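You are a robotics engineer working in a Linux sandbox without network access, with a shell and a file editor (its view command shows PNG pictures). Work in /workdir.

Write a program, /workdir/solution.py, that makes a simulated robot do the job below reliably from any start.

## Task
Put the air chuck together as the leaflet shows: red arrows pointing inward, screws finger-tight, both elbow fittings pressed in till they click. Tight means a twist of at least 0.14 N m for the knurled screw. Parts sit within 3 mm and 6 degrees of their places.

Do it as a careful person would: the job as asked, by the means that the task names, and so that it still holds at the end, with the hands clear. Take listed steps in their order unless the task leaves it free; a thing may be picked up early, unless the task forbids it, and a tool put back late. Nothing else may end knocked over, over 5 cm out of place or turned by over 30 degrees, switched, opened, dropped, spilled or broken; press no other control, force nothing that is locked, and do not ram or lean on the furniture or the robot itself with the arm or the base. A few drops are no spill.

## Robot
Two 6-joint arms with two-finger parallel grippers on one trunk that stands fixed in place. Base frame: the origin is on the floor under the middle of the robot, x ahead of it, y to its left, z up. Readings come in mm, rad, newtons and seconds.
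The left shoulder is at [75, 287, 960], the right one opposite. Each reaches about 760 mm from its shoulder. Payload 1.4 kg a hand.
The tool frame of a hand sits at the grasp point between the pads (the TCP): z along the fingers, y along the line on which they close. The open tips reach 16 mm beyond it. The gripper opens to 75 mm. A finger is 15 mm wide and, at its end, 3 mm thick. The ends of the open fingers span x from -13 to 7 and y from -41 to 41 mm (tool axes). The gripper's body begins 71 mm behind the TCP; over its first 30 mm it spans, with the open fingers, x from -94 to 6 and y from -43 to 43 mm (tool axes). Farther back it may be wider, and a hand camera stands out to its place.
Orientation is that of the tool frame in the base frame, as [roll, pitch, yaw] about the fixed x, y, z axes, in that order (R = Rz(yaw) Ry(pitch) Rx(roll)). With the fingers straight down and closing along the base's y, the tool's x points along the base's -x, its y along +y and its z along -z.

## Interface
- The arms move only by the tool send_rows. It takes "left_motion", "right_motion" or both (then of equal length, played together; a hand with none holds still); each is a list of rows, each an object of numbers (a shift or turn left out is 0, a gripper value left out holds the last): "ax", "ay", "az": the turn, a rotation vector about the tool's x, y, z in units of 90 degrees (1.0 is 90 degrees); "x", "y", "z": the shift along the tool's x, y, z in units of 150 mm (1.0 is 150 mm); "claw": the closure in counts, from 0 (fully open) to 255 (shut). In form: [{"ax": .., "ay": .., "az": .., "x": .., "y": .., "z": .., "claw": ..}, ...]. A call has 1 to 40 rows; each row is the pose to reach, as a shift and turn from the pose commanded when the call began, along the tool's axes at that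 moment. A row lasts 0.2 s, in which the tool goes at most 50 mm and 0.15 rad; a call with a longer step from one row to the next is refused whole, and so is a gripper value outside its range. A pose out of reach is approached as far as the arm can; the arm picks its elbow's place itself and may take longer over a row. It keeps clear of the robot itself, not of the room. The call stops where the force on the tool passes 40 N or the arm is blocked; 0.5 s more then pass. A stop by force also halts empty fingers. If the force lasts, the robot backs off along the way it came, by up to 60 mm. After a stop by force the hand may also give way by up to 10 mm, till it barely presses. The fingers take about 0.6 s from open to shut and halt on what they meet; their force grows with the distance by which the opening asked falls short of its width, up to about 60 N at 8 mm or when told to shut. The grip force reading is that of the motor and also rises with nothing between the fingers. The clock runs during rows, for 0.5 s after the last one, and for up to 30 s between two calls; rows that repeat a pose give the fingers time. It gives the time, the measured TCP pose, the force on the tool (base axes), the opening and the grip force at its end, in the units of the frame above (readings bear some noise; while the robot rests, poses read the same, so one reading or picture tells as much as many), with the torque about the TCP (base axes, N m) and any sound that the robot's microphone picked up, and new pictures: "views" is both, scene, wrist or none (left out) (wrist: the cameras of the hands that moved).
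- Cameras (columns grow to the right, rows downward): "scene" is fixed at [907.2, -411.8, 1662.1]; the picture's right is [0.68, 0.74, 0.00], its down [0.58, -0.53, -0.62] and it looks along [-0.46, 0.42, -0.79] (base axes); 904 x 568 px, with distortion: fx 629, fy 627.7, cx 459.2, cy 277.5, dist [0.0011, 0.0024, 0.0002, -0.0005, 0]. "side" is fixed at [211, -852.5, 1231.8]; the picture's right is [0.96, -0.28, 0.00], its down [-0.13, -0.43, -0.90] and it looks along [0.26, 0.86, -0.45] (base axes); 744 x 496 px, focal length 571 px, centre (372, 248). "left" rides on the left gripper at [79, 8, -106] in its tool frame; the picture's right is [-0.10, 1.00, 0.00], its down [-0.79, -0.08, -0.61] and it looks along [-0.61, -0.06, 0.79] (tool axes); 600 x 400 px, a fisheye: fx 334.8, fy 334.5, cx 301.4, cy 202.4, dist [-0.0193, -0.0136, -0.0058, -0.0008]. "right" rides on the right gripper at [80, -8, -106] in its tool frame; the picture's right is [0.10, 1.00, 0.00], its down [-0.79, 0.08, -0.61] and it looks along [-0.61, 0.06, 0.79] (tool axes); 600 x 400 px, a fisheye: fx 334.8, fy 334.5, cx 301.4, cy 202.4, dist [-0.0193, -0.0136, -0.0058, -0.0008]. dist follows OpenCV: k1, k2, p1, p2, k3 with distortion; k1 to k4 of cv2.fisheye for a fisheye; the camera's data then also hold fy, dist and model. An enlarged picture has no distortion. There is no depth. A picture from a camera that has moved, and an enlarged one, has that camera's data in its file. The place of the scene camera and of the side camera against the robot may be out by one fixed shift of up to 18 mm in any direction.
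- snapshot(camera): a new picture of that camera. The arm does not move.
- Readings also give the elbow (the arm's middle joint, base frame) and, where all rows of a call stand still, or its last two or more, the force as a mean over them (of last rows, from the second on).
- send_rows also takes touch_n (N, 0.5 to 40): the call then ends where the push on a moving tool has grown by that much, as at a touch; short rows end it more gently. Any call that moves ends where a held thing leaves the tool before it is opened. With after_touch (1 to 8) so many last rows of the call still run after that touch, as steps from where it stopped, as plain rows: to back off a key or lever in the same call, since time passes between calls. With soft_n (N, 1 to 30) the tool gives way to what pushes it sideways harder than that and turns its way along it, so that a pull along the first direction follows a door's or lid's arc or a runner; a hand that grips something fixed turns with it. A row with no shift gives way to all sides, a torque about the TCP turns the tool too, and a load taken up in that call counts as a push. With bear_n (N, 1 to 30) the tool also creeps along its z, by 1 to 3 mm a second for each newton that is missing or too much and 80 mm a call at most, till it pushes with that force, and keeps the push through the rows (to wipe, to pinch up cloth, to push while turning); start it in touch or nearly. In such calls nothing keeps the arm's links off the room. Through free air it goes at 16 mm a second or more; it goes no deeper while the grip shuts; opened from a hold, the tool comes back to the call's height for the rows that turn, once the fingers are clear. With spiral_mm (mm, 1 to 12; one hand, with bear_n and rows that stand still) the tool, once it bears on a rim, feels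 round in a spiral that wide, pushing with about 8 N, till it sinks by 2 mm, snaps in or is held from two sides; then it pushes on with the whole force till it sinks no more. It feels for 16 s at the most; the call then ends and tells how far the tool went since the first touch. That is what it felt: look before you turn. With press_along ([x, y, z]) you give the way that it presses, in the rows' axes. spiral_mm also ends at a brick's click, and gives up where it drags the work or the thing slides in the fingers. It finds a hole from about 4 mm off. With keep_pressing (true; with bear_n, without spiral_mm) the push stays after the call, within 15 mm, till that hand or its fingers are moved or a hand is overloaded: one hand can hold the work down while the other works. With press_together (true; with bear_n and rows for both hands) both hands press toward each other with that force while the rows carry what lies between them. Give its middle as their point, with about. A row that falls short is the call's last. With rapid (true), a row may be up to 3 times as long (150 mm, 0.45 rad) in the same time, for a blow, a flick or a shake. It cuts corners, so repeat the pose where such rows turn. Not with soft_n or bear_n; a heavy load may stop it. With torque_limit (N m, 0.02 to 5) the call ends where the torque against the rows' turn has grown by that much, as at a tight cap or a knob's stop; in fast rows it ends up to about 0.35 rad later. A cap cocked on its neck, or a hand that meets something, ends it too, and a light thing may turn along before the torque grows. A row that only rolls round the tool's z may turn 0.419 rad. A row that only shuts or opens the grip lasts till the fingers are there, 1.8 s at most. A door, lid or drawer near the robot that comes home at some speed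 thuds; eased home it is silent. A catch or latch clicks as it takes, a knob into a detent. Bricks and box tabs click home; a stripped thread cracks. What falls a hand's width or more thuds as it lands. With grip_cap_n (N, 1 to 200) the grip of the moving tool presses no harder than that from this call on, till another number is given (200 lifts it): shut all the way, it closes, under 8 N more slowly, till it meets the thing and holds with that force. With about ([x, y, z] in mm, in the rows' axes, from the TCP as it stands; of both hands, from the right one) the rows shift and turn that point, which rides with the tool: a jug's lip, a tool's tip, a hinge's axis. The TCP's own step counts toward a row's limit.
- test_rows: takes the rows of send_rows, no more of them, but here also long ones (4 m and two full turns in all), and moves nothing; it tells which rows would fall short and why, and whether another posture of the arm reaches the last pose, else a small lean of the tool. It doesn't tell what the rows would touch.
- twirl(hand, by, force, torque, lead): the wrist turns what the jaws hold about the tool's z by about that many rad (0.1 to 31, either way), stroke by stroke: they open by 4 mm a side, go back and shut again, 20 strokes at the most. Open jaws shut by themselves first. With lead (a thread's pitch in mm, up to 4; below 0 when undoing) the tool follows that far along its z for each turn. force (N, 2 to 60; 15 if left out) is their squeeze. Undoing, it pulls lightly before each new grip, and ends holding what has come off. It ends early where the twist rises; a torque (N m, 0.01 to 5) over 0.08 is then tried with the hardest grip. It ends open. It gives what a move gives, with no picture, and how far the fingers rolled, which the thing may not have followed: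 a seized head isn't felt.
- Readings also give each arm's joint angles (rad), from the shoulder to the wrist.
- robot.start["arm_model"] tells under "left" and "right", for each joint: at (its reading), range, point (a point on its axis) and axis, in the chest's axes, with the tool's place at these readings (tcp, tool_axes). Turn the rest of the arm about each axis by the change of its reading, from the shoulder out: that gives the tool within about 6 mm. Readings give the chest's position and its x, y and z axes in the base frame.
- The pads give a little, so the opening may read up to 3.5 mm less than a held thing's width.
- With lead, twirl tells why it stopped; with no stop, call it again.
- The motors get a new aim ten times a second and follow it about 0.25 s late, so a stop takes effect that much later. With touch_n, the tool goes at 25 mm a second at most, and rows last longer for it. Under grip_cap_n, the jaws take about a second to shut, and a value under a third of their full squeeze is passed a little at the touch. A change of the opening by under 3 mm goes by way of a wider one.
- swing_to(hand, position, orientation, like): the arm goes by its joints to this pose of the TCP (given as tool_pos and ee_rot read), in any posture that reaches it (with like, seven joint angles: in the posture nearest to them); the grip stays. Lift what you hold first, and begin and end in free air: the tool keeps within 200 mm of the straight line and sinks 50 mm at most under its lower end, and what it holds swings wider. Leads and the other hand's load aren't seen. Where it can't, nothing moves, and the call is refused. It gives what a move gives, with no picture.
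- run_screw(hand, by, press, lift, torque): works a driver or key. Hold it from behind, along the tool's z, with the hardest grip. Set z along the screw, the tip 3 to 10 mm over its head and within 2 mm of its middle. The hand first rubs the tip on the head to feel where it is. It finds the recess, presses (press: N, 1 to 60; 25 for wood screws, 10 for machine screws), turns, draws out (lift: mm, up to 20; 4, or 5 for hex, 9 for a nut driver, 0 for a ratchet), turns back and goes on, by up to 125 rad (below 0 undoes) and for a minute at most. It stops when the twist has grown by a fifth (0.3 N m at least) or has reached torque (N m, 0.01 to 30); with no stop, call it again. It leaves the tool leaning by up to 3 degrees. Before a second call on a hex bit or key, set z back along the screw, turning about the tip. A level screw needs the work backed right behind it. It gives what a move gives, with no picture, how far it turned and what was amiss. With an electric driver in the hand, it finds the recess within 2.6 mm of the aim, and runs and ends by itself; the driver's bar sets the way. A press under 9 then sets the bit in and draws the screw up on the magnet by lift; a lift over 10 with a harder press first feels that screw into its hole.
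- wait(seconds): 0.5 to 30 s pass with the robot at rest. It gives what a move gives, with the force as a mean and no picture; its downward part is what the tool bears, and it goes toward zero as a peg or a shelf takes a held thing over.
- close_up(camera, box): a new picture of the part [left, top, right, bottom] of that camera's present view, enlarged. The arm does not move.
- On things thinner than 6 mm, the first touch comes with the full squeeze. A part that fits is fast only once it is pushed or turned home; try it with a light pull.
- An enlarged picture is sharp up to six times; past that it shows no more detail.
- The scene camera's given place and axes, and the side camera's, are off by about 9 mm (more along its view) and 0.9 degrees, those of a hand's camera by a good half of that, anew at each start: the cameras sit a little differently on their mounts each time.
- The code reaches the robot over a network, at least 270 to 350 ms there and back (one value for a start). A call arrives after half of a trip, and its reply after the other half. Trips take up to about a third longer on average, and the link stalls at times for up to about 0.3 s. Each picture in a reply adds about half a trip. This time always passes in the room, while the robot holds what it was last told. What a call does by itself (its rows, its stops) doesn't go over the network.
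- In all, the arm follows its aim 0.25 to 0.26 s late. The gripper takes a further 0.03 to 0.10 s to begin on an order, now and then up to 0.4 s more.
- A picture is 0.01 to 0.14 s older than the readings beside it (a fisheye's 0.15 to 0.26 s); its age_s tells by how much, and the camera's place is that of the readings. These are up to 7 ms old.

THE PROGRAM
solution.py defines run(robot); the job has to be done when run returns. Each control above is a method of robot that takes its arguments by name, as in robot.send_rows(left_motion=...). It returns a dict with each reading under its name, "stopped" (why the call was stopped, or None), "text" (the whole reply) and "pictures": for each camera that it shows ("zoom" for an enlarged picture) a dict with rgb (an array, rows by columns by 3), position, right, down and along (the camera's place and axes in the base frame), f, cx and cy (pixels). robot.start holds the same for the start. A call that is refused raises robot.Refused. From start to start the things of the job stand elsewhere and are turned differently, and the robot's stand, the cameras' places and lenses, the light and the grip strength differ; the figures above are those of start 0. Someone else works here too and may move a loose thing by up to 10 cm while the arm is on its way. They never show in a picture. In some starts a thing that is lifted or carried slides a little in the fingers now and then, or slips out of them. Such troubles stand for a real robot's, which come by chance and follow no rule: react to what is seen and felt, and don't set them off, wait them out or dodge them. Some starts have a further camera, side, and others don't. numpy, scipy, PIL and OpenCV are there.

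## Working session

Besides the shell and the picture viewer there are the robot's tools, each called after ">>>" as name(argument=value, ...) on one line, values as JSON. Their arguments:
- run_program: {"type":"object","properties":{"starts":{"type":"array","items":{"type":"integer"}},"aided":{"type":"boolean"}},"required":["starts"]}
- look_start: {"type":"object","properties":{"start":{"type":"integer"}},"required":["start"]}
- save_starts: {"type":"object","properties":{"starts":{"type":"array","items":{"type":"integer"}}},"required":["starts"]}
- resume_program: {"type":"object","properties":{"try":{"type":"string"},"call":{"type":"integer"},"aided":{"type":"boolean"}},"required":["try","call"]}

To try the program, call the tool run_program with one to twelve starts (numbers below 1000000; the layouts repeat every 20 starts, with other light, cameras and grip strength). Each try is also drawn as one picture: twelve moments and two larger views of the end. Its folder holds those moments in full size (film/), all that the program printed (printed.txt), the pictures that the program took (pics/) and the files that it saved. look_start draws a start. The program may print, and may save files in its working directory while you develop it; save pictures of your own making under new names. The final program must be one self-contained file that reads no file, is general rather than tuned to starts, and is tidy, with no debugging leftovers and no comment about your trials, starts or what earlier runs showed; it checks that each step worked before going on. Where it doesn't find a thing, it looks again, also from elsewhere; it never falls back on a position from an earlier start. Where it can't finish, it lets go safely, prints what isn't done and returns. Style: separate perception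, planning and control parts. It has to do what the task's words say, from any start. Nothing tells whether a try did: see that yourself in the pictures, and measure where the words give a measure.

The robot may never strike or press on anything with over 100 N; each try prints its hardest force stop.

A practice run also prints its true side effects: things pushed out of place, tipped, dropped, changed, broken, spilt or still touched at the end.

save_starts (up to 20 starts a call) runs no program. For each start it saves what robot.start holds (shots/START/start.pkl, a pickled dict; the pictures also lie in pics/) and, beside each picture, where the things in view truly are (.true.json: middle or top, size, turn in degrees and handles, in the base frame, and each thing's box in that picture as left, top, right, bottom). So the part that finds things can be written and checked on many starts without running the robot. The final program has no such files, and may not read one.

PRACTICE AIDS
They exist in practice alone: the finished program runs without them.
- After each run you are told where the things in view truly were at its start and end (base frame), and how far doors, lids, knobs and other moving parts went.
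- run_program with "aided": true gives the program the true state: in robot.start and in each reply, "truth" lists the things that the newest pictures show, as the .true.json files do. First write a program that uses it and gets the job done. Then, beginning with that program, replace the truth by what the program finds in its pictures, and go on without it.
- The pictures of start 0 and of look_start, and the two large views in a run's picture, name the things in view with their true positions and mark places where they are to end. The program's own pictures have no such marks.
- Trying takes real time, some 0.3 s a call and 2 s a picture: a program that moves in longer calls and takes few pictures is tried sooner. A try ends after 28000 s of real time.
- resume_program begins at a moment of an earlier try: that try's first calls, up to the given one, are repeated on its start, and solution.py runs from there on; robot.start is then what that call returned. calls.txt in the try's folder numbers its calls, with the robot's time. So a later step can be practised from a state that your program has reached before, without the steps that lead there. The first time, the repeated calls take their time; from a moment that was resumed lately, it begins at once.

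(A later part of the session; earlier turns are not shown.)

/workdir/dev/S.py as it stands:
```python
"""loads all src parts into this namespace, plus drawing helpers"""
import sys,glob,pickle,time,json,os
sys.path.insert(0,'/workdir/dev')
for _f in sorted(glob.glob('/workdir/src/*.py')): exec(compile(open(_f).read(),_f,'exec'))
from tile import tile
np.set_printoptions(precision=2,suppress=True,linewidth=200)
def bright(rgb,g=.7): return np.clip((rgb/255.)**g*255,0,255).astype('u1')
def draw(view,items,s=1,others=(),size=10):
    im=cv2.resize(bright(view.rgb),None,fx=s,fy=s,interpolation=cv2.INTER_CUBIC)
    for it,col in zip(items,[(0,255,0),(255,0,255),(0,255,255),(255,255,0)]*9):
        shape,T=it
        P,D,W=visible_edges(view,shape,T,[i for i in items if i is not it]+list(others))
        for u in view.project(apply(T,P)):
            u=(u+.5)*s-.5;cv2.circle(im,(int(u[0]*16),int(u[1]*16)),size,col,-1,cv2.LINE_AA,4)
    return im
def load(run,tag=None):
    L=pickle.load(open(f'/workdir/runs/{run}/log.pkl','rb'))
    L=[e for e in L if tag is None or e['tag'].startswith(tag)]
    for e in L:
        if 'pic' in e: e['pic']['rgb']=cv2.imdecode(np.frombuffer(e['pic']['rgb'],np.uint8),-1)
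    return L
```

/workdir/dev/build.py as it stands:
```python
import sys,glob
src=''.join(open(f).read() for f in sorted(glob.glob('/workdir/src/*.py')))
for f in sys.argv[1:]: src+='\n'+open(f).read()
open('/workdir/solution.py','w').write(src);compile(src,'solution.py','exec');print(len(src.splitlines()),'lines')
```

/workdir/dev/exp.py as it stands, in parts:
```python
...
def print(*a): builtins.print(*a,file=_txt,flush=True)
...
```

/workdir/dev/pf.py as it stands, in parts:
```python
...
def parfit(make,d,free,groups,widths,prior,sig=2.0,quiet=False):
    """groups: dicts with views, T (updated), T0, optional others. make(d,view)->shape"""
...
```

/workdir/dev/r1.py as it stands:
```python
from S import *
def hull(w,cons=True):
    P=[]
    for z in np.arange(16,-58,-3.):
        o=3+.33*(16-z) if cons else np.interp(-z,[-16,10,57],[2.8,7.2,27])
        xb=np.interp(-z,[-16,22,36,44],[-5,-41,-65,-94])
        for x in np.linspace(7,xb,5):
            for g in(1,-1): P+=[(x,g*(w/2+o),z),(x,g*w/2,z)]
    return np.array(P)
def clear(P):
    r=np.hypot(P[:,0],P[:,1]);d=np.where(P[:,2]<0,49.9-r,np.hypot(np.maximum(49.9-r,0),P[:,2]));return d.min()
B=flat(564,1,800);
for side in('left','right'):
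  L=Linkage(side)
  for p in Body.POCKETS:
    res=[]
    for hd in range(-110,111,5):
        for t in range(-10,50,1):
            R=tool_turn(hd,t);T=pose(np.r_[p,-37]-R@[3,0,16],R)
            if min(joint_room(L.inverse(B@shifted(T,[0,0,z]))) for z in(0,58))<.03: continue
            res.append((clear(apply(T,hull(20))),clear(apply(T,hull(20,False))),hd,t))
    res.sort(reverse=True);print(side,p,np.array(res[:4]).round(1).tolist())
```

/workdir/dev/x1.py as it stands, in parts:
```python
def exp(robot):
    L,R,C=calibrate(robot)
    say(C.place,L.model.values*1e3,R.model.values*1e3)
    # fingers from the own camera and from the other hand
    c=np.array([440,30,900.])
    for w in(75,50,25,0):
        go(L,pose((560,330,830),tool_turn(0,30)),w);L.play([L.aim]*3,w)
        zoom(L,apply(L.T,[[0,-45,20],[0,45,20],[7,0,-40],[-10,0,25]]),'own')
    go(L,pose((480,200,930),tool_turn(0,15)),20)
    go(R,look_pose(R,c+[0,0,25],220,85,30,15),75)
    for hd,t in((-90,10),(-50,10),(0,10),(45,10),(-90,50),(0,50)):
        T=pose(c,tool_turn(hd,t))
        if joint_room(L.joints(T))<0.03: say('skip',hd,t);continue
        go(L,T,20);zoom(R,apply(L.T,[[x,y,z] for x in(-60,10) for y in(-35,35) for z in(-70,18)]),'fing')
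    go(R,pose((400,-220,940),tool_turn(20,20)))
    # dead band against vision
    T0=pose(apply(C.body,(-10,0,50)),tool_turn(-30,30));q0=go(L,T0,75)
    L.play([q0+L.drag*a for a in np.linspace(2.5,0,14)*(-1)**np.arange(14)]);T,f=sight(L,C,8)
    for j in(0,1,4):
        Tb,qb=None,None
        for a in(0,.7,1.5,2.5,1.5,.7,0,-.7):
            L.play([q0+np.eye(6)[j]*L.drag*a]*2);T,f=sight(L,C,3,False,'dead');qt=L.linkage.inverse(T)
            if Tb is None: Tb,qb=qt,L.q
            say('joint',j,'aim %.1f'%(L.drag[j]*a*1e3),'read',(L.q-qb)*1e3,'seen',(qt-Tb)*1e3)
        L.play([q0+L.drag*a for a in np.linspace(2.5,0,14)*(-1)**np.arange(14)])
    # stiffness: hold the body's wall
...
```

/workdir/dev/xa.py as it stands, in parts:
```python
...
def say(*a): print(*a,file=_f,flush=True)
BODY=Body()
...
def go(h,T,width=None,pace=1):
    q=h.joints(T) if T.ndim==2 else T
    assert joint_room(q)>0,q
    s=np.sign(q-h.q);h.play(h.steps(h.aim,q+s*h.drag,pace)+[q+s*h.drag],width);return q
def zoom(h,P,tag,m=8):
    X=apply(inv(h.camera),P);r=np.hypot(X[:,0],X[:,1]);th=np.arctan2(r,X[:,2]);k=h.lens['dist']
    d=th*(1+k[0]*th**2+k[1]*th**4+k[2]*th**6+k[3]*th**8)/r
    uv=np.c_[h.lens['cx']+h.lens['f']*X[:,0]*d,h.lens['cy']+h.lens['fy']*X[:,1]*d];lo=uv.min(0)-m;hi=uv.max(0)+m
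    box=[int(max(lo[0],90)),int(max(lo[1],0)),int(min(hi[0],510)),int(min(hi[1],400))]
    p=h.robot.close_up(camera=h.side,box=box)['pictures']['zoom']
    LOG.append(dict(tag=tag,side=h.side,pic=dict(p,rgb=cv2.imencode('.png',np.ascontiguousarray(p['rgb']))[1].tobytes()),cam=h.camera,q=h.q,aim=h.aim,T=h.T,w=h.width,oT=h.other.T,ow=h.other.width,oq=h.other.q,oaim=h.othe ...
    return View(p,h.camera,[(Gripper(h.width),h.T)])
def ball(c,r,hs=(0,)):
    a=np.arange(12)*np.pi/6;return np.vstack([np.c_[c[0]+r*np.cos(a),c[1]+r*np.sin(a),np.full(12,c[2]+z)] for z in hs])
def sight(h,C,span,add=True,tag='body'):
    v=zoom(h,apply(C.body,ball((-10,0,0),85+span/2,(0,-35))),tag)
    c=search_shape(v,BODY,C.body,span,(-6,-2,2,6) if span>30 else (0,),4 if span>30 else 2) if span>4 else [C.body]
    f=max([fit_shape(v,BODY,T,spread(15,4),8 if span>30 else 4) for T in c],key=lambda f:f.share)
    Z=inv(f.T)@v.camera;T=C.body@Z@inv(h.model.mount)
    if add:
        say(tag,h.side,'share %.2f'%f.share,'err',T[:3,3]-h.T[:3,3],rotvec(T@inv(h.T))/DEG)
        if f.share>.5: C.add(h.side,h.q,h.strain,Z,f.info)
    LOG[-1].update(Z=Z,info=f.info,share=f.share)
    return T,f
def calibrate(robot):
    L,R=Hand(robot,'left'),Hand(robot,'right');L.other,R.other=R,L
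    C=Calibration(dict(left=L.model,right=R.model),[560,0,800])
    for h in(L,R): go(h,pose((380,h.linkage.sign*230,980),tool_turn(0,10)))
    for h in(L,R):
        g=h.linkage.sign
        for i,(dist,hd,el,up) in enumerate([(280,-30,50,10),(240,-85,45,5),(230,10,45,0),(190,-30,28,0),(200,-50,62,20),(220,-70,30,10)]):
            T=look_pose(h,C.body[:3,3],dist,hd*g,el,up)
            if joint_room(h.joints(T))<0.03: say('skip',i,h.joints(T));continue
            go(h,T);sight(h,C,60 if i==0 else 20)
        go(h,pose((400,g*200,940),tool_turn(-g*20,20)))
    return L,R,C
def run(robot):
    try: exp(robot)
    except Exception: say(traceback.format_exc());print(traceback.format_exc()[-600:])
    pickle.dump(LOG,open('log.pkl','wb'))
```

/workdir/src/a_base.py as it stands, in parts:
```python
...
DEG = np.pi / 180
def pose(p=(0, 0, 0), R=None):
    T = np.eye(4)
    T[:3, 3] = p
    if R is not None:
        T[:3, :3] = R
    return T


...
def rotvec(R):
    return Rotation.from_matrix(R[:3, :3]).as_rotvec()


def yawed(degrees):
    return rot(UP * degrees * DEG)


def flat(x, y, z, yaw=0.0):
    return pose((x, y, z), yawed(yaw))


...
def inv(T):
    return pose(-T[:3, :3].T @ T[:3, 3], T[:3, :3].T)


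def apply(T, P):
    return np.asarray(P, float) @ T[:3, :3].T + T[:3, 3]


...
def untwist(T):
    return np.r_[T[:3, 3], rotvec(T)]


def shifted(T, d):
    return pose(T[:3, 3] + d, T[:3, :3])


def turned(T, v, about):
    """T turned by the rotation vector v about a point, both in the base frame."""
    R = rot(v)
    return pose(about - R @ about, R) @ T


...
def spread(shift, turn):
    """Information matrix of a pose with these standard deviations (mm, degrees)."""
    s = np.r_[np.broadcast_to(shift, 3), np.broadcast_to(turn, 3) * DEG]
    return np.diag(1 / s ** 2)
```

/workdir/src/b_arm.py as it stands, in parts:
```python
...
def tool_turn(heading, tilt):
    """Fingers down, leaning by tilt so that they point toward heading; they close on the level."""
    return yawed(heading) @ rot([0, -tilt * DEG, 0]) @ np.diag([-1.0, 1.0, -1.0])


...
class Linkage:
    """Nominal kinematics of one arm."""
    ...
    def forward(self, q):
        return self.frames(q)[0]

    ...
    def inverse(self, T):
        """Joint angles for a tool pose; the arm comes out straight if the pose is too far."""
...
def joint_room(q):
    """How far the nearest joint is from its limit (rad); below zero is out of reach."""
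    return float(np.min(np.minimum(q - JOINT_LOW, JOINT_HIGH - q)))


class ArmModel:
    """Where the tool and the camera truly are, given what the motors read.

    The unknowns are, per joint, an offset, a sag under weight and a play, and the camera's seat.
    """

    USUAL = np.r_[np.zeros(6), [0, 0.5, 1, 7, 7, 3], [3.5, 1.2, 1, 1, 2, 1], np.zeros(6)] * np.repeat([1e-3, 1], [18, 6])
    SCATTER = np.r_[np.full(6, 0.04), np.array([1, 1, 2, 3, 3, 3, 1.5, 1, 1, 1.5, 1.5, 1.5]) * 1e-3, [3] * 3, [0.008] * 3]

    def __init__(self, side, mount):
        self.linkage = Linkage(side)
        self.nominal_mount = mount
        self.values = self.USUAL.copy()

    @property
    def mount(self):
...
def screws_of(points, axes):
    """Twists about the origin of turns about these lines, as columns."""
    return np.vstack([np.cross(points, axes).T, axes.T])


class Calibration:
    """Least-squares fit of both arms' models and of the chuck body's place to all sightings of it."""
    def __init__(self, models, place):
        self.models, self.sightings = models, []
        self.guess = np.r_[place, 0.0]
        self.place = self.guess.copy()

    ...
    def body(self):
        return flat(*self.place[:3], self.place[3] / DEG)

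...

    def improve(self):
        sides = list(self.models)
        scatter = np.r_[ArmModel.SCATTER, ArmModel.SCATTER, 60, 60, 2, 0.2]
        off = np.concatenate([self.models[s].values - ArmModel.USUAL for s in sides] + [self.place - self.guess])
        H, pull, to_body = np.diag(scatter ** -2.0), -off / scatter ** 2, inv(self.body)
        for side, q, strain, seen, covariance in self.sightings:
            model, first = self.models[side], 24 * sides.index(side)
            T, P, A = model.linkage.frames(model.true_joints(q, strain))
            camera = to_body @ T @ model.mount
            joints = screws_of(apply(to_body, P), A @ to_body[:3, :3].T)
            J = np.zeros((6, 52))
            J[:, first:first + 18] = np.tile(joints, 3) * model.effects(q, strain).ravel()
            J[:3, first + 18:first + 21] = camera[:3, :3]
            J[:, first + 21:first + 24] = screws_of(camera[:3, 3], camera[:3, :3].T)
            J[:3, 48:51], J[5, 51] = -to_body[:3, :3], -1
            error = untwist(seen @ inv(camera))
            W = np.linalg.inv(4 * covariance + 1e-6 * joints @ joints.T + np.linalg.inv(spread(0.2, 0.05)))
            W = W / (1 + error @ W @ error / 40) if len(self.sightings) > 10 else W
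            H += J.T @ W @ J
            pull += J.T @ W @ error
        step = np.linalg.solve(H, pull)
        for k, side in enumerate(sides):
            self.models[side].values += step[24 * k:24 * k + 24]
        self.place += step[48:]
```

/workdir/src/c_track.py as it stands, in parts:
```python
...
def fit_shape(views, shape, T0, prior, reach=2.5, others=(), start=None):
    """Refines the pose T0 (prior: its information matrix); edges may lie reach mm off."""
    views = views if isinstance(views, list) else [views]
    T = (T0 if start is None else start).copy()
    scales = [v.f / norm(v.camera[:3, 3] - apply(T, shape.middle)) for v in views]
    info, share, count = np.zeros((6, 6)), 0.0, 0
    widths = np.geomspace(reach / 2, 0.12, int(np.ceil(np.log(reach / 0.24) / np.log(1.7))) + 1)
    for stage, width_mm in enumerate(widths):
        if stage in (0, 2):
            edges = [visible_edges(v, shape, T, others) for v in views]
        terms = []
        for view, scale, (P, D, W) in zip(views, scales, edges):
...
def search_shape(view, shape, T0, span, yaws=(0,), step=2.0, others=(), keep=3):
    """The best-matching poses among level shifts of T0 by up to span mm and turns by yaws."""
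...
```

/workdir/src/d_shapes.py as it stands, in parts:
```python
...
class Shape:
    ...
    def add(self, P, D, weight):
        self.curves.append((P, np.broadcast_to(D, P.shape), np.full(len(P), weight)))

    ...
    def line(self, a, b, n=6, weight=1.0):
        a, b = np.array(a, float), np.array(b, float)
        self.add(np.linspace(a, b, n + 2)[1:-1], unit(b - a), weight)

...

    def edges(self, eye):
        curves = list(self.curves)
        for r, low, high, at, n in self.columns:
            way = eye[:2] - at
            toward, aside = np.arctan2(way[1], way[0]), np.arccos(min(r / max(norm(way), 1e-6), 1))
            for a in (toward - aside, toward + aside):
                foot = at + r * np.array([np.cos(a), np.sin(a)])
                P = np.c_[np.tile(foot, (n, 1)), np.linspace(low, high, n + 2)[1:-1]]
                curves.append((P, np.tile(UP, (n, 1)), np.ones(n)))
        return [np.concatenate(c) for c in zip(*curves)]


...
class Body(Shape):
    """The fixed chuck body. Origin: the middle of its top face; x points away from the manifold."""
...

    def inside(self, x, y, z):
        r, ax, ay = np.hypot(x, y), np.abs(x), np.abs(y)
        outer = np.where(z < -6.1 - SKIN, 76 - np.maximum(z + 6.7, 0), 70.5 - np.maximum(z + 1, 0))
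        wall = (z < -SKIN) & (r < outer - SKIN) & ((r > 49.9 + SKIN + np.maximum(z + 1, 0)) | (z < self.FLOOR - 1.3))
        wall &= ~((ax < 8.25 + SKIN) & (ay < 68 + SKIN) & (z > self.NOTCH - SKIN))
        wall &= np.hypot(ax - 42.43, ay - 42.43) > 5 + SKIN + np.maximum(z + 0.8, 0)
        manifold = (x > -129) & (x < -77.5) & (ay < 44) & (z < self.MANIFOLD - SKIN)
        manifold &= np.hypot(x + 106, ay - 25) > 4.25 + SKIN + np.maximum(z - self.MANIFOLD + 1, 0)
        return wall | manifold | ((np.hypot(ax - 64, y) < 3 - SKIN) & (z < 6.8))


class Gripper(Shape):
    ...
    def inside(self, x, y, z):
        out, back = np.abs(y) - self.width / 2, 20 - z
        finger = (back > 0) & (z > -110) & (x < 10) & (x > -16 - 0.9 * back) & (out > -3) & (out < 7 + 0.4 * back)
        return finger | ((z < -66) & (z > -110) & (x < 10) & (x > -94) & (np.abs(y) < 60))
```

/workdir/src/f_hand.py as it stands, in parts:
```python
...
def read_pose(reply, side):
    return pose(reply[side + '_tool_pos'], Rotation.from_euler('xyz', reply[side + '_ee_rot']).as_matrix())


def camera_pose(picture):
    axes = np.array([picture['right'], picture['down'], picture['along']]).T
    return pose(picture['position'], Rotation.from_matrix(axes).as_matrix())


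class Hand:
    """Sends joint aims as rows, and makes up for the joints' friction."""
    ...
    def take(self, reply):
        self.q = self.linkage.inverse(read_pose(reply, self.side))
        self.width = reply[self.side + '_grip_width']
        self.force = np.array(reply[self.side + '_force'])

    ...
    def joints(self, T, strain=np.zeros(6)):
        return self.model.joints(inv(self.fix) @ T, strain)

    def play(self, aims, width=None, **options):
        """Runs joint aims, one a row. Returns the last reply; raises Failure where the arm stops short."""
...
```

```bash
cd /workdir && cat > dev/r2.py <<'E'
exec(open('dev/r1.py').read().split('B=flat')[0])
def clear(P):
    r=np.hypot(P[:,0],P[:,1]);d=np.where(P[:,2]<-1,49.9-r,np.hypot(np.maximum(50.4-r,0),P[:,2]+.5))
    n=np.minimum(np.minimum(8.25-np.abs(P[:,0]),P[:,2]+12),68-np.abs(P[:,1]))
    return np.maximum(d,n).min()
B=flat(564,1,800);H=hull(18.5);H2=hull(18.5,False)
side='left';L=Linkage(side)
for foot,grip,xe,lean in((-46.5,6,4,0),(-46.5,6,4,4),(-46.5,6,4,8),(-45.5,5,5,4)):
  print(foot,grip,xe,lean)
  for p in Body.POCKETS[1:]:
    res=[]
    for hd in range(-110,60,10):
        for t in range(0,50,2):
          for roll in {-lean,0,lean}:
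            R=tool_turn(hd,t);T=pose(np.r_[p,foot+20-grip]-R@[xe,0,16],R)
            T=turned(T,yawed(hd)[:,0]*roll*DEG,np.r_[p,foot])
            if joint_room(L.inverse(B@shifted(T,[0,0,10])))<.02: continue
            res.append((clear(apply(T,H)),clear(apply(T,H2)),hd,t,roll))
    res.sort(reverse=True);print('  ',p,np.array(res[:5]).round(1).tolist())
E
python dev/r2.py
```

```text
-46.5 6 4 0
   [-14.    24.25] [[2.7, 1.0, -50.0, 20.0, 0.0], [2.2, 0.3, -50.0, 22.0, 0.0], [1.5, -0.1, -50.0, 24.0, 0.0], [1.3, 2.7, -60.0, 20.0, 0.0], [0.3, 1.6, -60.0, 22.0, 0.0]]
   [-14.   -24.25] [[5.6, 7.2, -90.0, 44.0, 0.0], [4.8, 7.0, -90.0, 42.0, 0.0], [4.7, 6.0, -90.0, 46.0, 0.0], [4.1, 6.2, -90.0, 40.0, 0.0], [3.4, 4.6, -90.0, 48.0, 0.0]]
-46.5 6 4 4
   [-14.    24.25] [[2.8, 4.1, -50.0, 18.0, 4.0], [2.7, 1.0, -50.0, 20.0, 0.0], [2.3, 3.3, -60.0, 22.0, -4.0], [2.2, 0.3, -50.0, 22.0, 0.0], [1.8, 1.3, -50.0, 22.0, -4.0]]
   [-14.   -24.25] [[8.4, 9.7, -90.0, 46.0, -4.0], [8.3, 10.0, -90.0, 44.0, -4.0], [7.1, 8.1, -90.0, 48.0, -4.0], [6.6, 8.5, -80.0, 42.0, -4.0], [5.9, 7.6, -80.0, 40.0, -4.0]]
-46.5 6 4 8
   [-14.    24.25] [[3.3, 4.7, -40.0, 18.0, 8.0], [2.7, 1.0, -50.0, 20.0, 0.0], [2.3, 3.5, -40.0, 20.0, 8.0], [2.2, 0.3, -50.0, 22.0, 0.0], [1.5, -0.1, -50.0, 24.0, 0.0]]
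   [-14.   -24.25] [[9.5, 10.9, -80.0, 44.0, -8.0], [8.9, 10.7, -80.0, 42.0, -8.0], [8.2, 9.6, -80.0, 46.0, -8.0], [8.2, 10.0, -80.0, 40.0, -8.0], [7.6, 9.6, -70.0, 40.0, -8.0]]
-45.5 5 5 4
   [-14.    24.25] [[4.3, 5.9, -50.0, 18.0, 4.0], [3.3, 3.0, -50.0, 20.0, 0.0], [3.2, 4.7, -50.0, 20.0, 4.0], [3.2, 4.6, -60.0, 20.0, 0.0], [2.9, 4.2, -60.0, 24.0, -4.0]]
   [-14.   -24.25] [[9.2, 10.3, -90.0, 48.0, -4.0], [8.5, 10.3, -90.0, 46.0, -4.0], [7.8, 9.5, -90.0, 44.0, -4.0], [6.9, 8.9, -80.0, 44.0, -4.0], [6.5, 8.1, -80.0, 46.0, -4.0]]
```

```bash
cd /workdir
cat >> src/d_shapes.py <<'E'


class Fingertips(Shape):
    """The outline of both fingers as their own camera sees it, in the tool frame."""

    LINES = [((7, 2.9, 15), (7, 6.1, -3), 14), ((7, 6.9, -10), (7, 19.6, -40), 16), ((7, 0, 16), (7, 2.4, 16), 4)]
    BACK = [((5, 0, 16), (-3, 0, 16.45), 8), ((-10.2, 0.28, 12), (-22.5, 0.48, -2), 12),
            ((-24.5, 0.66, -5), (-40.7, 1.87, -22), 12)]

    def __init__(self, width):
        super().__init__((0, 0, 0), 0)
        for a, b, n in self.LINES + (self.BACK if width > 30 else []):
            for side in (1, -1):
                self.line(*((np.array([a, b]) + [0, width / 2, 0]) * [1, side, 1]), n)
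E
python - <<'E'
import re
p='/workdir/src/b_arm.py';s=open(p).read()
s=s.replace("[3] * 3, [0.008] * 3]","[4] * 3, [0.008] * 3]")
s=s.replace("""        self.models, self.sightings = models, []
""","""        self.models, self.sightings, self.seats = models, [], {}
""")
s=s.replace("""    def improve(self):""","""    def add_seat(self, side, camera_in_tool, info):
        \"\"\"Takes in a sighting of the hand's own fingers.\"\"\"
        covariance = np.linalg.inv(info + spread(30, 10)) + np.linalg.inv(spread(0.2, 0.7))
        self.seats[side] = camera_in_tool, np.linalg.inv(covariance)
        for _ in range(2):
            self.improve()

    def improve(self):""")
s=s.replace("""        step = np.linalg.solve(H, pull)
        for k, side""","""        for side, (seen, W) in self.seats.items():
            mount, first = self.models[side].mount, 24 * sides.index(side) + 18
            J = np.c_[np.r_[mount[:3, :3], np.zeros((3, 3))], screws_of(mount[:3, 3], mount[:3, :3].T)]
            H[first:first + 6, first:first + 6] += J.T @ W @ J
            pull[first:first + 6] += J.T @ W @ untwist(seen @ inv(mount))
        step = np.linalg.solve(H, pull)
        for k, side""")
open(p,'w').write(s)
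p='/workdir/src/c_track.py';s=open(p).read()
s=s.replace('''    """Refines the pose T0 (prior: its information matrix); edges may lie reach mm off."""
    views = views if isinstance(views, list) else [views]
''','''    """Refines the pose T0 (prior: its information matrix); edges may lie reach mm off."""
    views = views if isinstance(views, list) else [views]
''')
open(p,'w').write(s)
E
cat > dev/r3.py <<'E'
from S import *
s=pickle.load(open('shots/0/start.pkl','rb'));M=inv(read_pose(s,'left'))@camera_pose(s['pictures']['left']);L=Linkage('left')
def look_pose(target,dist,heading,elev,up=0):
    R=tool_turn(heading,52.3+up-elev);d=yawed(heading)@[np.cos(elev*DEG),0,-np.sin(elev*DEG)]
    return pose(target-dist*d-R@M[:3,3],R)
for dist in(170,220,280):
  for up in(0,15):
    o=[]
    for hd in(-110,-90,-60,-30,0,20):
        ok=[el for el in range(10,80,2) if joint_room(L.inverse(look_pose(np.array([564,0,800.]),dist,hd,el,up)))>.08]
        o.append((hd,ok[:1]+ok[-1:]))
    print(dist,up,o)
E
python dev/r3.py
```

```text
170 0 [(-110, []), (-90, [10, 22]), (-60, [10, 32]), (-30, [10, 34]), (0, [10, 30]), (20, [10, 22])]
170 15 [(-110, []), (-90, [10, 30]), (-60, [10, 40]), (-30, [10, 42]), (0, [10, 38]), (20, [10, 30])]
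220 0 [(-110, []), (-90, [10, 26]), (-60, [10, 38]), (-30, [10, 40]), (0, [10, 36]), (20, [10, 28])]
220 15 [(-110, []), (-90, [10, 32]), (-60, [10, 44]), (-30, [10, 46]), (0, [10, 42]), (20, [10, 34])]
280 0 [(-110, []), (-90, [10, 28]), (-60, [10, 42]), (-30, [10, 44]), (0, [10, 40]), (20, [10, 32])]
280 15 [(-110, []), (-90, [10, 32]), (-60, [10, 48]), (-30, [10, 48]), (0, [10, 46]), (20, [10, 36])]
```

```bash
cd /workdir && python - <<'E'
p='/workdir/dev/xa.py';s=open(p).read()
a=s.index('def sight');b=s.index('def run(robot)')
s=s[:a]+'''def sight(h,C,span,add=True,tag='body'):
    v=zoom(h,apply(C.body,ball((-10,0,0),85+span/2,(0,-35))),tag)
    c=search_shape(v,BODY,C.body,span,range(-9,10,3) if span>30 else (-2,0,2),4 if span>30 else 2,keep=4) if span>4 else [C.body]
    f=max([fit_shape(v,BODY,T,spread(15,4),8 if span>30 else 4) for T in c],key=lambda f:f.share)
    Z=inv(f.T)@v.camera;T=C.body@Z@inv(h.model.mount)
    if add:
        say(tag,h.side,'share %.2f'%f.share,'err',T[:3,3]-h.T[:3,3],rotvec(T@inv(h.T))/DEG)
        if f.share>.65: C.add(h.side,h.q,h.strain,Z,f.info)
    LOG[-1].update(Z=Z,info=f.info,share=f.share)
    return T,f
def tips(h,C):
    T=np.eye(4);info=spread(5,.5);M=h.model.mount
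    for w in(75,25):
        h.play([h.aim]*3,w);v=zoom(h,apply(h.T,[[0,-w/2-16,20],[0,w/2+16,20],[7,0,-30],[10,0,28]]),'own');v.camera=M;v.blockers=[]
        S=Fingertips(w);f=max([fit_shape(v,S,T,info,6 if w>30 else 2,start=shifted(T,(x,y,x*.7))) for x in((-5,0,5) if w>30 else (0,)) for y in((-5,0,5) if w>30 else(0,))],key=lambda f:f.share)
        T,info=f.T,info+f.info;say('tips',h.side,w,f.share,untwist(T)*[1,1,1,57,57,57])
    C.add_seat(h.side,inv(T)@M,info);h.play([h.aim],75)
def calibrate(robot):
    L,R=Hand(robot,'left'),Hand(robot,'right');L.other,R.other=R,L
    C=Calibration(dict(left=L.model,right=R.model),[560,0,800])
    for h in(L,R): go(h,pose((380,h.linkage.sign*300,960),tool_turn(0,0)))
    for h in(L,R):
        g=h.linkage.sign;tips(h,C)
        for i,(dist,hd,el,up) in enumerate([(260,-30,40,10),(220,-85,25,10),(220,12,28,10),(170,-30,22,0),(200,-55,38,15),(300,-5,30,0)]):
            T=look_pose(h,C.body[:3,3],dist,hd*g,el,up)
            if joint_room(h.joints(T))<0.0: say('skip',i,h.joints(T));continue
            go(h,T);sight(h,C,70 if i==0 else 16)
        go(h,pose((400,g*200,940),tool_turn(-g*20,20)))
    for h in(L,R): say(h.model.values*np.r_[[1e3]*18,1,1,1,1e3,1e3,1e3])
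    say(C.place)
    return L,R,C
'''+s[b:]
open(p,'w').write(s)
p='/workdir/dev/x1.py';s=open(p).read()
a=s.index('    say(C.place');b=s.index('    # dead band')
s=s[:a]+s[b:]
s=s.replace('np.linspace(2.5,0,14)','np.linspace(1.8,0.4,14)').replace('(-1)**np.arange(14)])','(-1)**np.arange(14)]+[q0])').replace('L.drag*a for','L.drag*[2,1,-1.3,1.5,1,1.5]*a for')
open(p,'w').write(s)
p='/workdir/src/d_shapes.py';s=open(p).read()
s=s.replace("""    def edges(self, eye):
        curves""","""    def inside(self, x, y, z):
        return np.zeros(np.shape(x), bool)

    def edges(self, eye):
        curves""")
open(p,'w').write(s)
E
python dev/build.py dev/xa.py dev/x1.py
```

```text
752 lines
```

>>> run_program(starts=[1])

```text
start 1: the program ran to its end; ended at 229 s after 134 calls; force stops 0; side effects: none; picture: runs/008_start1/film.png
truly, at the start (base frame, mm): green spring middle [385.0, 437.0, 768.0], turned -84.0 degrees; green spring middle [391.0, 383.0, 768.0], turned -84.0 degrees; green spring middle [397.0, 328.0, 768.0], turned -84.0 degrees; bronze piston middle [587.0, 424.0, 748.0], turned -84.0 degrees; wedge slide middle [427.0, 271.0, 764.0], turned 10.0 degrees; wedge slide middle [433.0, 219.0, 764.0], turned 2.0 degrees; red seal ring middle [633.0, 262.0, 757.0], turned -93.0 degrees; chuck cover middle [606.0, -246.0, 759.0], turned -91.0 degrees; locating block middle [388.0, -222.0, 769.0], turned 11.0 degrees; locating block middle [394.0, -266.0, 769.0], turned 5.0 degrees; locating block middle [400.0, -310.0, 769.0], turned 11.0 degrees; locating block middle [406.0, -353.0, 770.0], turned 5.0 degrees; knurled screw middle [446.0, -229.0, 761.0], turned -82.0 degrees; knurled screw middle [455.0, -299.0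, 761.0], turned -82.0 degrees; knurled screw middle [465.0, -368.0, 761.0], turned -82.0 degrees; knurled screw middle [475.0, -437.0, 761.0], turned -82.0 degrees
truly, at the end (base frame, mm): green spring middle [385.0, 437.0, 768.0], turned -84.0 degrees; green spring middle [391.0, 383.0, 768.0], turned -84.0 degrees; green spring middle [397.0, 328.0, 768.0], turned -84.0 degrees; bronze piston middle [587.0, 424.0, 748.0], turned -84.0 degrees; wedge slide middle [427.0, 271.0, 764.0], turned 10.0 degrees; wedge slide middle [433.0, 219.0, 764.0], turned 2.0 degrees; red seal ring middle [633.0, 262.0, 757.0], turned -93.0 degrees; chuck cover middle [606.0, -246.0, 759.0], turned -91.0 degrees; locating block middle [388.0, -222.0, 769.0], turned 11.0 degrees; locating block middle [394.0, -266.0, 769.0], turned 5.0 degrees; locating block middle [400.0, -310.0, 769.0], turned 11.0 degrees; locating block middle [406.0, -353.0, 770.0], turned 5.0 degrees; knurled screw middle [446.0, -229.0, 761.0], turned -82.0 degrees; knurled screw middle [455.0, -299.0, 761.0], turned -82.0 degrees; knurled screw middle [465.0, -368.0, 761.0], turned -82.0 degrees; knurled screw middle [475.0, -437.0, 761.0], turned -82.0 degrees
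```

```bash
cd /workdir && cat runs/008_start1/log.txt
```

```text
tips left 75 1.0008708854642034 [-0.63  6.13  2.12 -0.48 -0.45  0.21]
tips left 25 0.9268914867169987 [-0.71  6.05  2.1  -0.66 -0.51  0.06]
body left share 0.89 err [-0.98 -2.97  4.81] [ 1.   -2.4  -4.53]
body left share 0.89 err [-1.01  3.24  2.41] [-0.86 -2.12  0.56]
body left share 0.92 err [ 0.96  1.88 -1.54] [ 0.28  0.01 -0.04]
body left share 0.88 err [-0.16  0.58 -0.68] [ 0.07  0.02 -0.03]
body left share 0.91 err [-0.03 -0.52 -0.24] [ 0.04 -0.    0.02]
body left share 0.91 err [ 0.08 -0.16  0.32] [ 0.04 -0.05 -0.01]
tips right 75 0.9891035773863303 [ 1.3   0.49 -5.98 -0.04 -0.44 -0.38]
tips right 25 0.9114814991352912 [ 1.21  0.47 -6.05 -0.07 -0.37 -0.42]
body right share 0.88 err [6.31 4.67 3.31] [-1.28 -1.8  -0.54]
body right share 0.84 err [-1.07  0.75  0.7 ] [ 0.19 -0.13 -0.01]
body right share 0.89 err [ 0.04 -0.52 -0.91] [-0.31  0.19  0.12]
body right share 0.86 err [-0.01  0.42  0.09] [-0.07 -0.1   0.03]
body right share 0.89 err [ 0.25 -0.01  0.88] [ 0.06 -0.11 -0.07]
body right share 0.85 err [-0.38 -0.04 -1.22] [-0.03  0.   -0.13]
[ 13.21  -2.39  -4.15 -20.42   9.01 -78.84   0.     0.29   1.02   6.3    6.42   3.     3.34   1.92   0.54   0.94   1.89   0.69  -4.53   1.78  -1.61   3.76 -11.82  -1.18]
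[ 7.17  2.41  0.54 -2.89 37.78  7.91  0.   -0.17  0.54  6.19  6.93  3.    4.35  1.52  0.38  0.29  2.02  0.97 -0.15 -2.56  5.56  1.73 -3.09 -2.78]
[565.27  -3.32 800.43  -0.01]
body left share 0.91 err [1.01 0.17 1.5 ] [-0.22 -0.15 -0.03]
joint 0 aim 0.0 read [0. 0. 0. 0. 0. 0.] seen [0. 0. 0. 0. 0. 0.]
joint 0 aim 3.5 read [ 2.32 -1.78  3.59 -3.8   0.36  0.17] seen [ 0.03  0.07 -0.26 -0.02  0.04 -0.05]
joint 0 aim 7.5 read [  4.26  -2.5   13.54 -13.82   1.46  -1.69] seen [  0.46  -0.17   9.47 -10.66   0.13  -1.84]
joint 0 aim 12.5 read [ 9.41 -3.07 10.68 -5.43  1.01 -1.28] seen [ 5.53 -0.4   6.05 -2.5   0.1  -1.99]
joint 0 aim 7.5 read [ 8.13 -2.1   8.28 -5.98  0.6  -2.51] seen [ 5.7  -0.03  5.06 -2.95  0.14 -1.85]
joint 0 aim 3.5 read [ 5.43 -2.    8.87 -6.69  0.26 -3.12] seen [ 5.64 -0.59  6.05 -3.66 -0.16 -2.07]
joint 0 aim 0.0 read [ 4.4  -1.91  8.3  -6.19  1.7  -0.53] seen [ 5.57 -0.73  6.4  -4.22 -0.02 -1.04]
joint 0 aim -3.5 read [ 3.58 -3.04 10.85 -7.6   1.78 -0.37] seen [ 5.28 -0.9   6.99 -4.35 -0.14 -1.14]
joint 1 aim 0.0 read [0. 0. 0. 0. 0. 0.] seen [0. 0. 0. 0. 0. 0.]
joint 1 aim 14.0 read [ 1.57  0.75 -3.82  3.08  0.76  1.38] seen [-0.   -0.25 -1.97  1.67  0.02 -0.01]
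joint 1 aim 30.0 read [-1.5   8.38 -8.28  4.77 -1.75 -0.16] seen [-0.01  3.84 -2.65  1.52  0.17  0.04]
joint 1 aim 50.0 read [-0.82 31.7  -3.72  3.11 -1.49 -0.81] seen [ 0.   29.43 -0.76  0.45  0.4  -0.13]
joint 1 aim 30.0 read [  0.23  33.76 -14.04  15.56   0.57   0.34] seen [-0.13 31.02 -8.66 11.96  0.08 -0.3 ]
joint 1 aim 14.0 read [ -1.78  30.99 -20.85  15.98  -0.97  -1.04] seen [ -0.1   31.38 -17.29  13.88   0.39  -0.1 ]
joint 1 aim 0.0 read [  1.17  19.69 -13.43  12.72  -1.34   0.32] seen [ -0.17  20.14 -11.89  11.69   0.39  -0.05]
joint 1 aim -14.0 read [-1.68  0.76 -6.25  8.26 -2.62 -0.43] seen [-0.26  3.52 -9.82 10.82  0.05  0.04]
joint 4 aim 0.0 read [0. 0. 0. 0. 0. 0.] seen [0. 0. 0. 0. 0. 0.]
joint 4 aim 7.7 read [-0.15  0.88 -2.55  1.86  1.92 -0.13] seen [-0.03 -0.16 -0.13 -0.07  0.86  0.4 ]
joint 4 aim 16.5 read [ 0.85  2.24 -3.78  2.35  8.85  1.63] seen [-0.11  0.21 -1.16  0.41  5.93  0.5 ]
joint 4 aim 27.5 read [-0.37 -2.87  3.72 -3.35 15.63  0.36] seen [-0.12  0.55 -3.05  1.21 14.12  0.58]
joint 4 aim 16.5 read [ 1.28 -0.62 -0.03 -0.88 16.29  3.6 ] seen [-0.27 -0.06 -2.14  0.44 13.86  2.3 ]
joint 4 aim 7.7 read [ 0.29 -1.78 -1.17  1.99 11.74  2.78] seen [-0.31  0.12 -5.71  5.3  11.35  2.25]
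joint 4 aim 0.0 read [ 1.41 -0.42 -4.47  3.72  9.32  2.01] seen [-0.46 -0.09 -6.43  5.15 10.67  2.18]
joint 4 aim -7.7 read [ 0.46 -0.82 -4.1   2.75 -0.12  2.92] seen [-0.39  0.03 -6.97  5.29  1.34  2.81]
held 27.3
j 0 dq [ 5.25  0.98 -1.89  0.72 -0.86  0.21] strain [24.75 -0.98  1.89 -0.72  0.86 -0.21] tau [ 2.44  1.17  1.43  1.09 -0.07  0.02] F [6.  1.1 0.7]
j 0 dq [ 8.21 -1.49  1.78 -0.47 -0.88  0.17] strain [51.79  1.49 -1.78  0.47  0.88 -0.17] tau [ 3.69  1.04  1.13  0.96  0.09 -0.05] F [5.6 4.3 0.4]
j 0 dq [-0.07 -4.88 10.62 -9.04 -1.89 -3.03] strain [  0.07   4.88 -10.62   9.04   1.89   3.03] tau [-0.21  1.05  1.86  1.54  0.22  0.01] F [ 6.  -4.6  0. ]
j 0 dq [-6.71 -2.59  8.2  -9.24 -8.77 -2.67] strain [-23.29   2.59  -8.2    9.24   8.77   2.67] tau [-1.58  0.47  1.04  0.95  0.3  -0.11] F [ 2.  -4.9 -0.4]
j 0 dq [-13.95  -1.07   5.39  -7.07 -25.36  -2.61] strain [-46.05   1.07  -5.39   7.07  25.36   2.61] tau [-3.38  0.05  0.02 -0.01  0.38 -0.09] F [-3.6 -4.8  0.1]
j 0 dq [ -4.25  -2.71   8.67  -8.82 -25.04  -0.24] strain [ 4.25  2.71 -8.67  8.82 25.04  0.24] tau [ 0.51  0.24  0.97  1.02  0.17 -0.05] F [ 4.3 -1.9 -1. ]
j 1 dq [ -3.6   -0.36   6.51  -6.64 -23.15   0.55] strain [ 3.6  40.36 -6.51  6.64 23.15 -0.55] tau [ 0.15  1.86  0.86 -0.19  0.38  0.02] F [0.5 0.4 4.2]
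j 1 dq [ -3.49   9.77  -9.97   6.56 -24.44   1.38] strain [ 3.49 70.23  9.97 -6.56 24.44 -1.38] tau [ 0.46  4.76  1.48 -0.7   0.3  -0.  ] F [-5.7  5.6 10.1]
j 1 dq [ -3.88   4.41  -8.52   6.29 -23.91   4.13] strain [ 3.88 -4.41  8.52 -6.29 23.91 -4.13] tau [ 0.57  1.41  1.3   0.93  0.2  -0.05] F [ 2.1 -0.1  1.2]
j 1 dq [ -4.22  -6.65  10.74  -9.17 -24.67   3.06] strain [  4.22 -33.35 -10.74   9.17  24.67  -3.06] tau [ 0.57 -0.92  1.12  1.69  0.19 -0.05] F [ 8.7 -5.  -4. ]
j 1 dq [ -4.81 -17.02  29.44 -24.76 -25.56   1.77] strain [  4.81 -62.98 -29.44  24.76  25.56  -1.77] tau [ 0.22 -3.11  0.64  2.26  0.2  -0.16] F [11.7 -8.2 -9.1]
j 1 dq [ -4.45  -6.77  17.02 -15.4  -25.75   1.11] strain [  4.45   6.77 -17.02  15.4   25.75  -1.11] tau [ 0.23 -0.82 -1.76 -1.41  0.37 -0.01] F [-6.5  5.7  0.1]
j 2 dq [ -4.21 -12.73  31.71 -27.05 -25.05   1.  ] strain [ 4.21 12.73  8.29 27.05 25.05 -1.  ] tau [0.75 1.66 1.31 0.65 0.12 0.01] F [2.4 0.1 2.3]
j 2 dq [ -4.12 -23.68  57.49 -48.81 -24.65  -1.43] strain [ 4.12 23.68 22.51 48.81 24.65  1.43] tau [ 0.3   3.26  3.33  1.99  0.2  -0.08] F [ 7.3 -4.6  3.7]
j 2 dq [ -5.   -11.1   26.84 -23.49 -27.13   4.76] strain [  5.    11.1  -26.84  23.49  27.13  -4.76] tau [ 0.43 -1.54 -2.66 -2.12  0.28 -0.01] F [-8.1  7.2 -0.2]
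j 2 dq [ -6.11  -1.02   2.38  -3.41 -28.86   6.19] strain [  6.11   1.02 -42.38   3.41  28.86  -6.19] tau [ 0.16 -1.16 -2.12 -1.71  0.42 -0.05] F [-7.2  6.  -0.1]
j 2 dq [ -7.1   24.58 -54.3   41.31 -32.57   5.93] strain [  7.1  -24.58 -25.7  -41.31  32.57  -5.93] tau [ 0.26 -0.89 -0.62 -0.11  0.36 -0.14] F [-1.1  1.5 -1.8]
j 2 dq [ -6.03   2.55  -2.33   0.55 -31.33   3.06] strain [ 6.03 -2.55  2.33 -0.55 31.33 -3.06] tau [ 0.27  0.81  1.36  1.07  0.3  -0.12] F [ 4.9 -2.9  0.2]
j 3 dq [ -6.02   1.81  -1.94   3.06 -30.73   3.29] strain [ 6.02 -1.81  1.94 56.94 30.73 -3.29] tau [ 0.66  1.19  2.36  1.86  0.23 -0.04] F [10.  -5.7  0.1]
j 3 dq [ -6.    -0.39   2.79   5.78 -30.21   2.97] strain [  6.     0.39  -2.79 114.22  30.21  -2.97] tau [0.72 0.18 0.51 0.31 0.18 0.04] F [ 3.8 -0.9  0.2]
j 3 dq [ -5.68  -1.69   5.83  -5.32 -30.77   3.16] strain [ 5.68  1.69 -5.83  5.32 30.77 -3.16] tau [ 0.22 -0.18  0.03 -0.02  0.41 -0.05] F [ 1.8 -0.5 -0.1]
j 3 dq [ -5.56   0.55   0.89  -3.54 -29.56   4.91] strain [  5.56  -0.55  -0.89 -56.46  29.56  -4.91] tau [-0.41  1.34  1.26  0.57  0.56 -0.12] F [ 3.  -2.8  2.1]
j 3 dq [ -5.91  -0.17   2.67  -6.95 -31.29   4.38] strain [   5.91    0.17   -2.67 -113.05   31.29   -4.38] tau [ 0.45  0.98  0.27 -0.31  0.38 -0.05] F [-0.1  1.4  2.5]
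j 3 dq [ -5.58  -2.37   6.98  -7.73 -30.33   3.04] strain [ 5.58  2.37 -6.98  7.73 30.33 -3.04] tau [ 0.28 -0.12  0.04  0.22  0.34 -0.02] F [ 0.4  0.7 -0.7]
j 4 dq [ -5.71  -0.87   4.2   -5.88 -27.45   2.94] strain [ 5.71  0.87 -4.2   5.88 87.45 -2.94] tau [ 0.2  -0.63 -1.29 -1.03  0.75 -0.01] F [-4.4  4.5  0. ]
j 4 dq [ -5.03  -2.82   8.06  -7.96 -23.01   3.45] strain [  5.03   2.82  -8.06   7.96 143.01  -3.45] tau [ 0.25  0.04  0.21  0.24  1.47 -0.06] F [ 1.7  0.8 -0.3]
j 4 dq [ -5.4   -4.76  12.32 -11.47 -29.07   3.09] strain [  5.4    4.76 -12.32  11.47  29.07  -3.09] tau [ 0.57 -0.14 -0.2  -0.28  0.3  -0.01] F [0.8 1.  0.3]
j 4 dq [ -5.39  -3.55   9.85  -9.62 -36.32   3.28] strain [  5.39   3.55  -9.85   9.62 -23.68  -3.28] tau [ 0.94  0.65  0.94  0.65 -0.24 -0.01] F [ 4.  -1.1  0.5]
j 4 dq [ -4.91  -0.83   4.35  -5.07 -37.46   3.91] strain [  4.91   0.83  -4.35   5.07 -82.54  -3.91] tau [ 0.44 -1.28 -1.98 -1.56 -0.56  0.04] F [-5.9  4.8 -0.4]
j 4 dq [ -5.2   -0.66   3.55  -4.64 -28.38   3.49] strain [ 5.2   0.66 -3.55  4.64 28.38 -3.49] tau [ 0.47  0.31  0.12  0.06  0.33 -0.02] F [0.  1.4 0.4]
j 5 dq [ -5.16  -2.84   8.28  -8.44 -28.2    6.91] strain [ 5.16  2.84 -8.28  8.44 28.2  43.09] tau [ 0.53 -0.36 -0.9  -0.75  0.3   0.34] F [-2.7  4.2  0.2]
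j 5 dq [ -5.37  -3.03   8.8   -9.09 -28.82   9.34] strain [ 5.37  3.03 -8.8   9.09 28.82 90.66] tau [ 0.7  -0.75 -1.18 -1.08  0.12  0.91] F [-1.2  4.4  0.2]
j 5 dq [ -5.31  -1.61   5.09  -5.4  -28.93   4.26] strain [ 5.31  1.61 -5.09  5.4  28.93 -4.26] tau [0.85 0.15 0.31 0.18 0.25 0.05] F [2.7 0.3 0.2]
j 5 dq [ -5.46  -2.19   6.41  -6.85 -28.78   0.52] strain [  5.46   2.19  -6.41   6.85  28.78 -50.52] tau [-0.19  0.13  0.5   0.42  0.47 -0.5 ] F [ 2.  -2.4 -0.2]
j 5 dq [ -5.62  -2.17   6.39  -6.9  -29.81  -1.37] strain [  5.62   2.17  -6.39   6.9   29.81 -98.63] tau [ 0.36  0.11  0.4   0.39  0.46 -0.98] F [ 1.3 -1.6 -0.3]
j 5 dq [ -5.2   -0.77   3.37  -4.35 -28.38   3.49] strain [ 5.2   0.77 -3.37  4.35 28.38 -3.49] tau [ 0.6  -0.42 -0.34 -0.17  0.26 -0.02] F [ 0.3  1.4 -0.6]
```

```bash
cd /workdir && cat > dev/x2.py <<'E'
def exp(robot):
    L,R=Hand(robot,'left'),Hand(robot,'right');L.other,R.other=R,L
    raw=lambda r:np.array(r['left_joint angles'])[[0,1,3,4,5,6]]
    go(R,pose((380,-300,960),tool_turn(0,0)))
    for T0 in(pose((554,0,870),tool_turn(-30,30)),pose((400,200,850),tool_turn(-15,10))):
        q0=go(L,T0);say('q0',q0)
        def rep(tag,r): say(tag,'ik',(L.q-q0)*1e3,'raw',((raw(r)-q0)*1e3).round(),'pos',L.linkage.forward(L.q)[:3,3]-L.linkage.forward(q0)[:3,3])
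        rep('arr',L.play([L.aim]*2))
        for i in range(4): rep('same',L.play([q0]*2))
        for i in range(3): rep('wait',(lambda r:(L.take(r),r)[1])(robot.wait(seconds=1)))
        for a in(3,6,9,12,15,30,45,0): rep('j1 %d'%a,L.play([q0+np.eye(6)[0]*a*1e-3]*2))
        for a in(10,20,0): rep('j6 %d'%a,L.play([q0+np.eye(6)[5]*a*1e-3]*2))
        for a in(10,20,30,40,20,0,-20,-30,0): rep('j3 %d'%a,L.play([q0+np.eye(6)[2]*a*1e-3]*2))
        for a in(5,10,15,20,25,10,0,-10,-15,0): rep('j4 %d'%a,L.play([q0+np.eye(6)[3]*a*1e-3]*2))
E
python dev/build.py dev/xa.py dev/x2.py
```

```text
744 lines
```

>>> run_program(starts=[1])

```text
start 1: the program ran to its end; ended at 112 s after 79 calls; force stops 0; side effects: none; picture: runs/009_start1/film.png
truly, at the start (base frame, mm): green spring middle [385.0, 437.0, 768.0], turned -84.0 degrees; green spring middle [391.0, 383.0, 768.0], turned -84.0 degrees; green spring middle [397.0, 328.0, 768.0], turned -84.0 degrees; bronze piston middle [587.0, 424.0, 748.0], turned -84.0 degrees; wedge slide middle [427.0, 271.0, 764.0], turned 10.0 degrees; wedge slide middle [433.0, 219.0, 764.0], turned 2.0 degrees; red seal ring middle [633.0, 262.0, 757.0], turned -93.0 degrees; chuck cover middle [606.0, -246.0, 759.0], turned -91.0 degrees; locating block middle [388.0, -222.0, 769.0], turned 11.0 degrees; locating block middle [394.0, -266.0, 769.0], turned 5.0 degrees; locating block middle [400.0, -310.0, 769.0], turned 11.0 degrees; locating block middle [406.0, -353.0, 770.0], turned 5.0 degrees; knurled screw middle [446.0, -229.0, 761.0], turned -82.0 degrees; knurled screw middle [455.0, -299.0, 761.0], turned -82.0 degrees; knurled screw middle [465.0, -368.0, 761.0], turned -82.0 degrees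; knurled screw middle [475.0, -437.0, 761.0], turned -82.0 degrees
truly, at the end (base frame, mm): green spring middle [385.0, 437.0, 768.0], turned -84.0 degrees; green spring middle [391.0, 383.0, 768.0], turned -84.0 degrees; green spring middle [397.0, 328.0, 768.0], turned -84.0 degrees; bronze piston middle [587.0, 424.0, 748.0], turned -84.0 degrees; wedge slide middle [427.0, 271.0, 764.0], turned 10.0 degrees; wedge slide middle [433.0, 219.0, 764.0], turned 2.0 degrees; red seal ring middle [633.0, 262.0, 757.0], turned -93.0 degrees; chuck cover middle [606.0, -246.0, 759.0], turned -91.0 degrees; locating block middle [388.0, -222.0, 769.0], turned 11.0 degrees; locating block middle [394.0, -266.0, 769.0], turned 5.0 degrees; locating block middle [400.0, -310.0, 769.0], turned 11.0 degrees; locating block middle [406.0, -353.0, 770.0], turned 5.0 degrees; knurled screw middle [446.0, -229.0, 761.0], turned -82.0 degrees; knurled screw middle [455.0, -299.0, 761.0], turned -82.0 degrees; knurled screw middle [465.0, -368.0, 761.0], turned -82.0 degrees; knurled screw middle [475.0, -437.0, 761.0], turned -82.0 degrees
```

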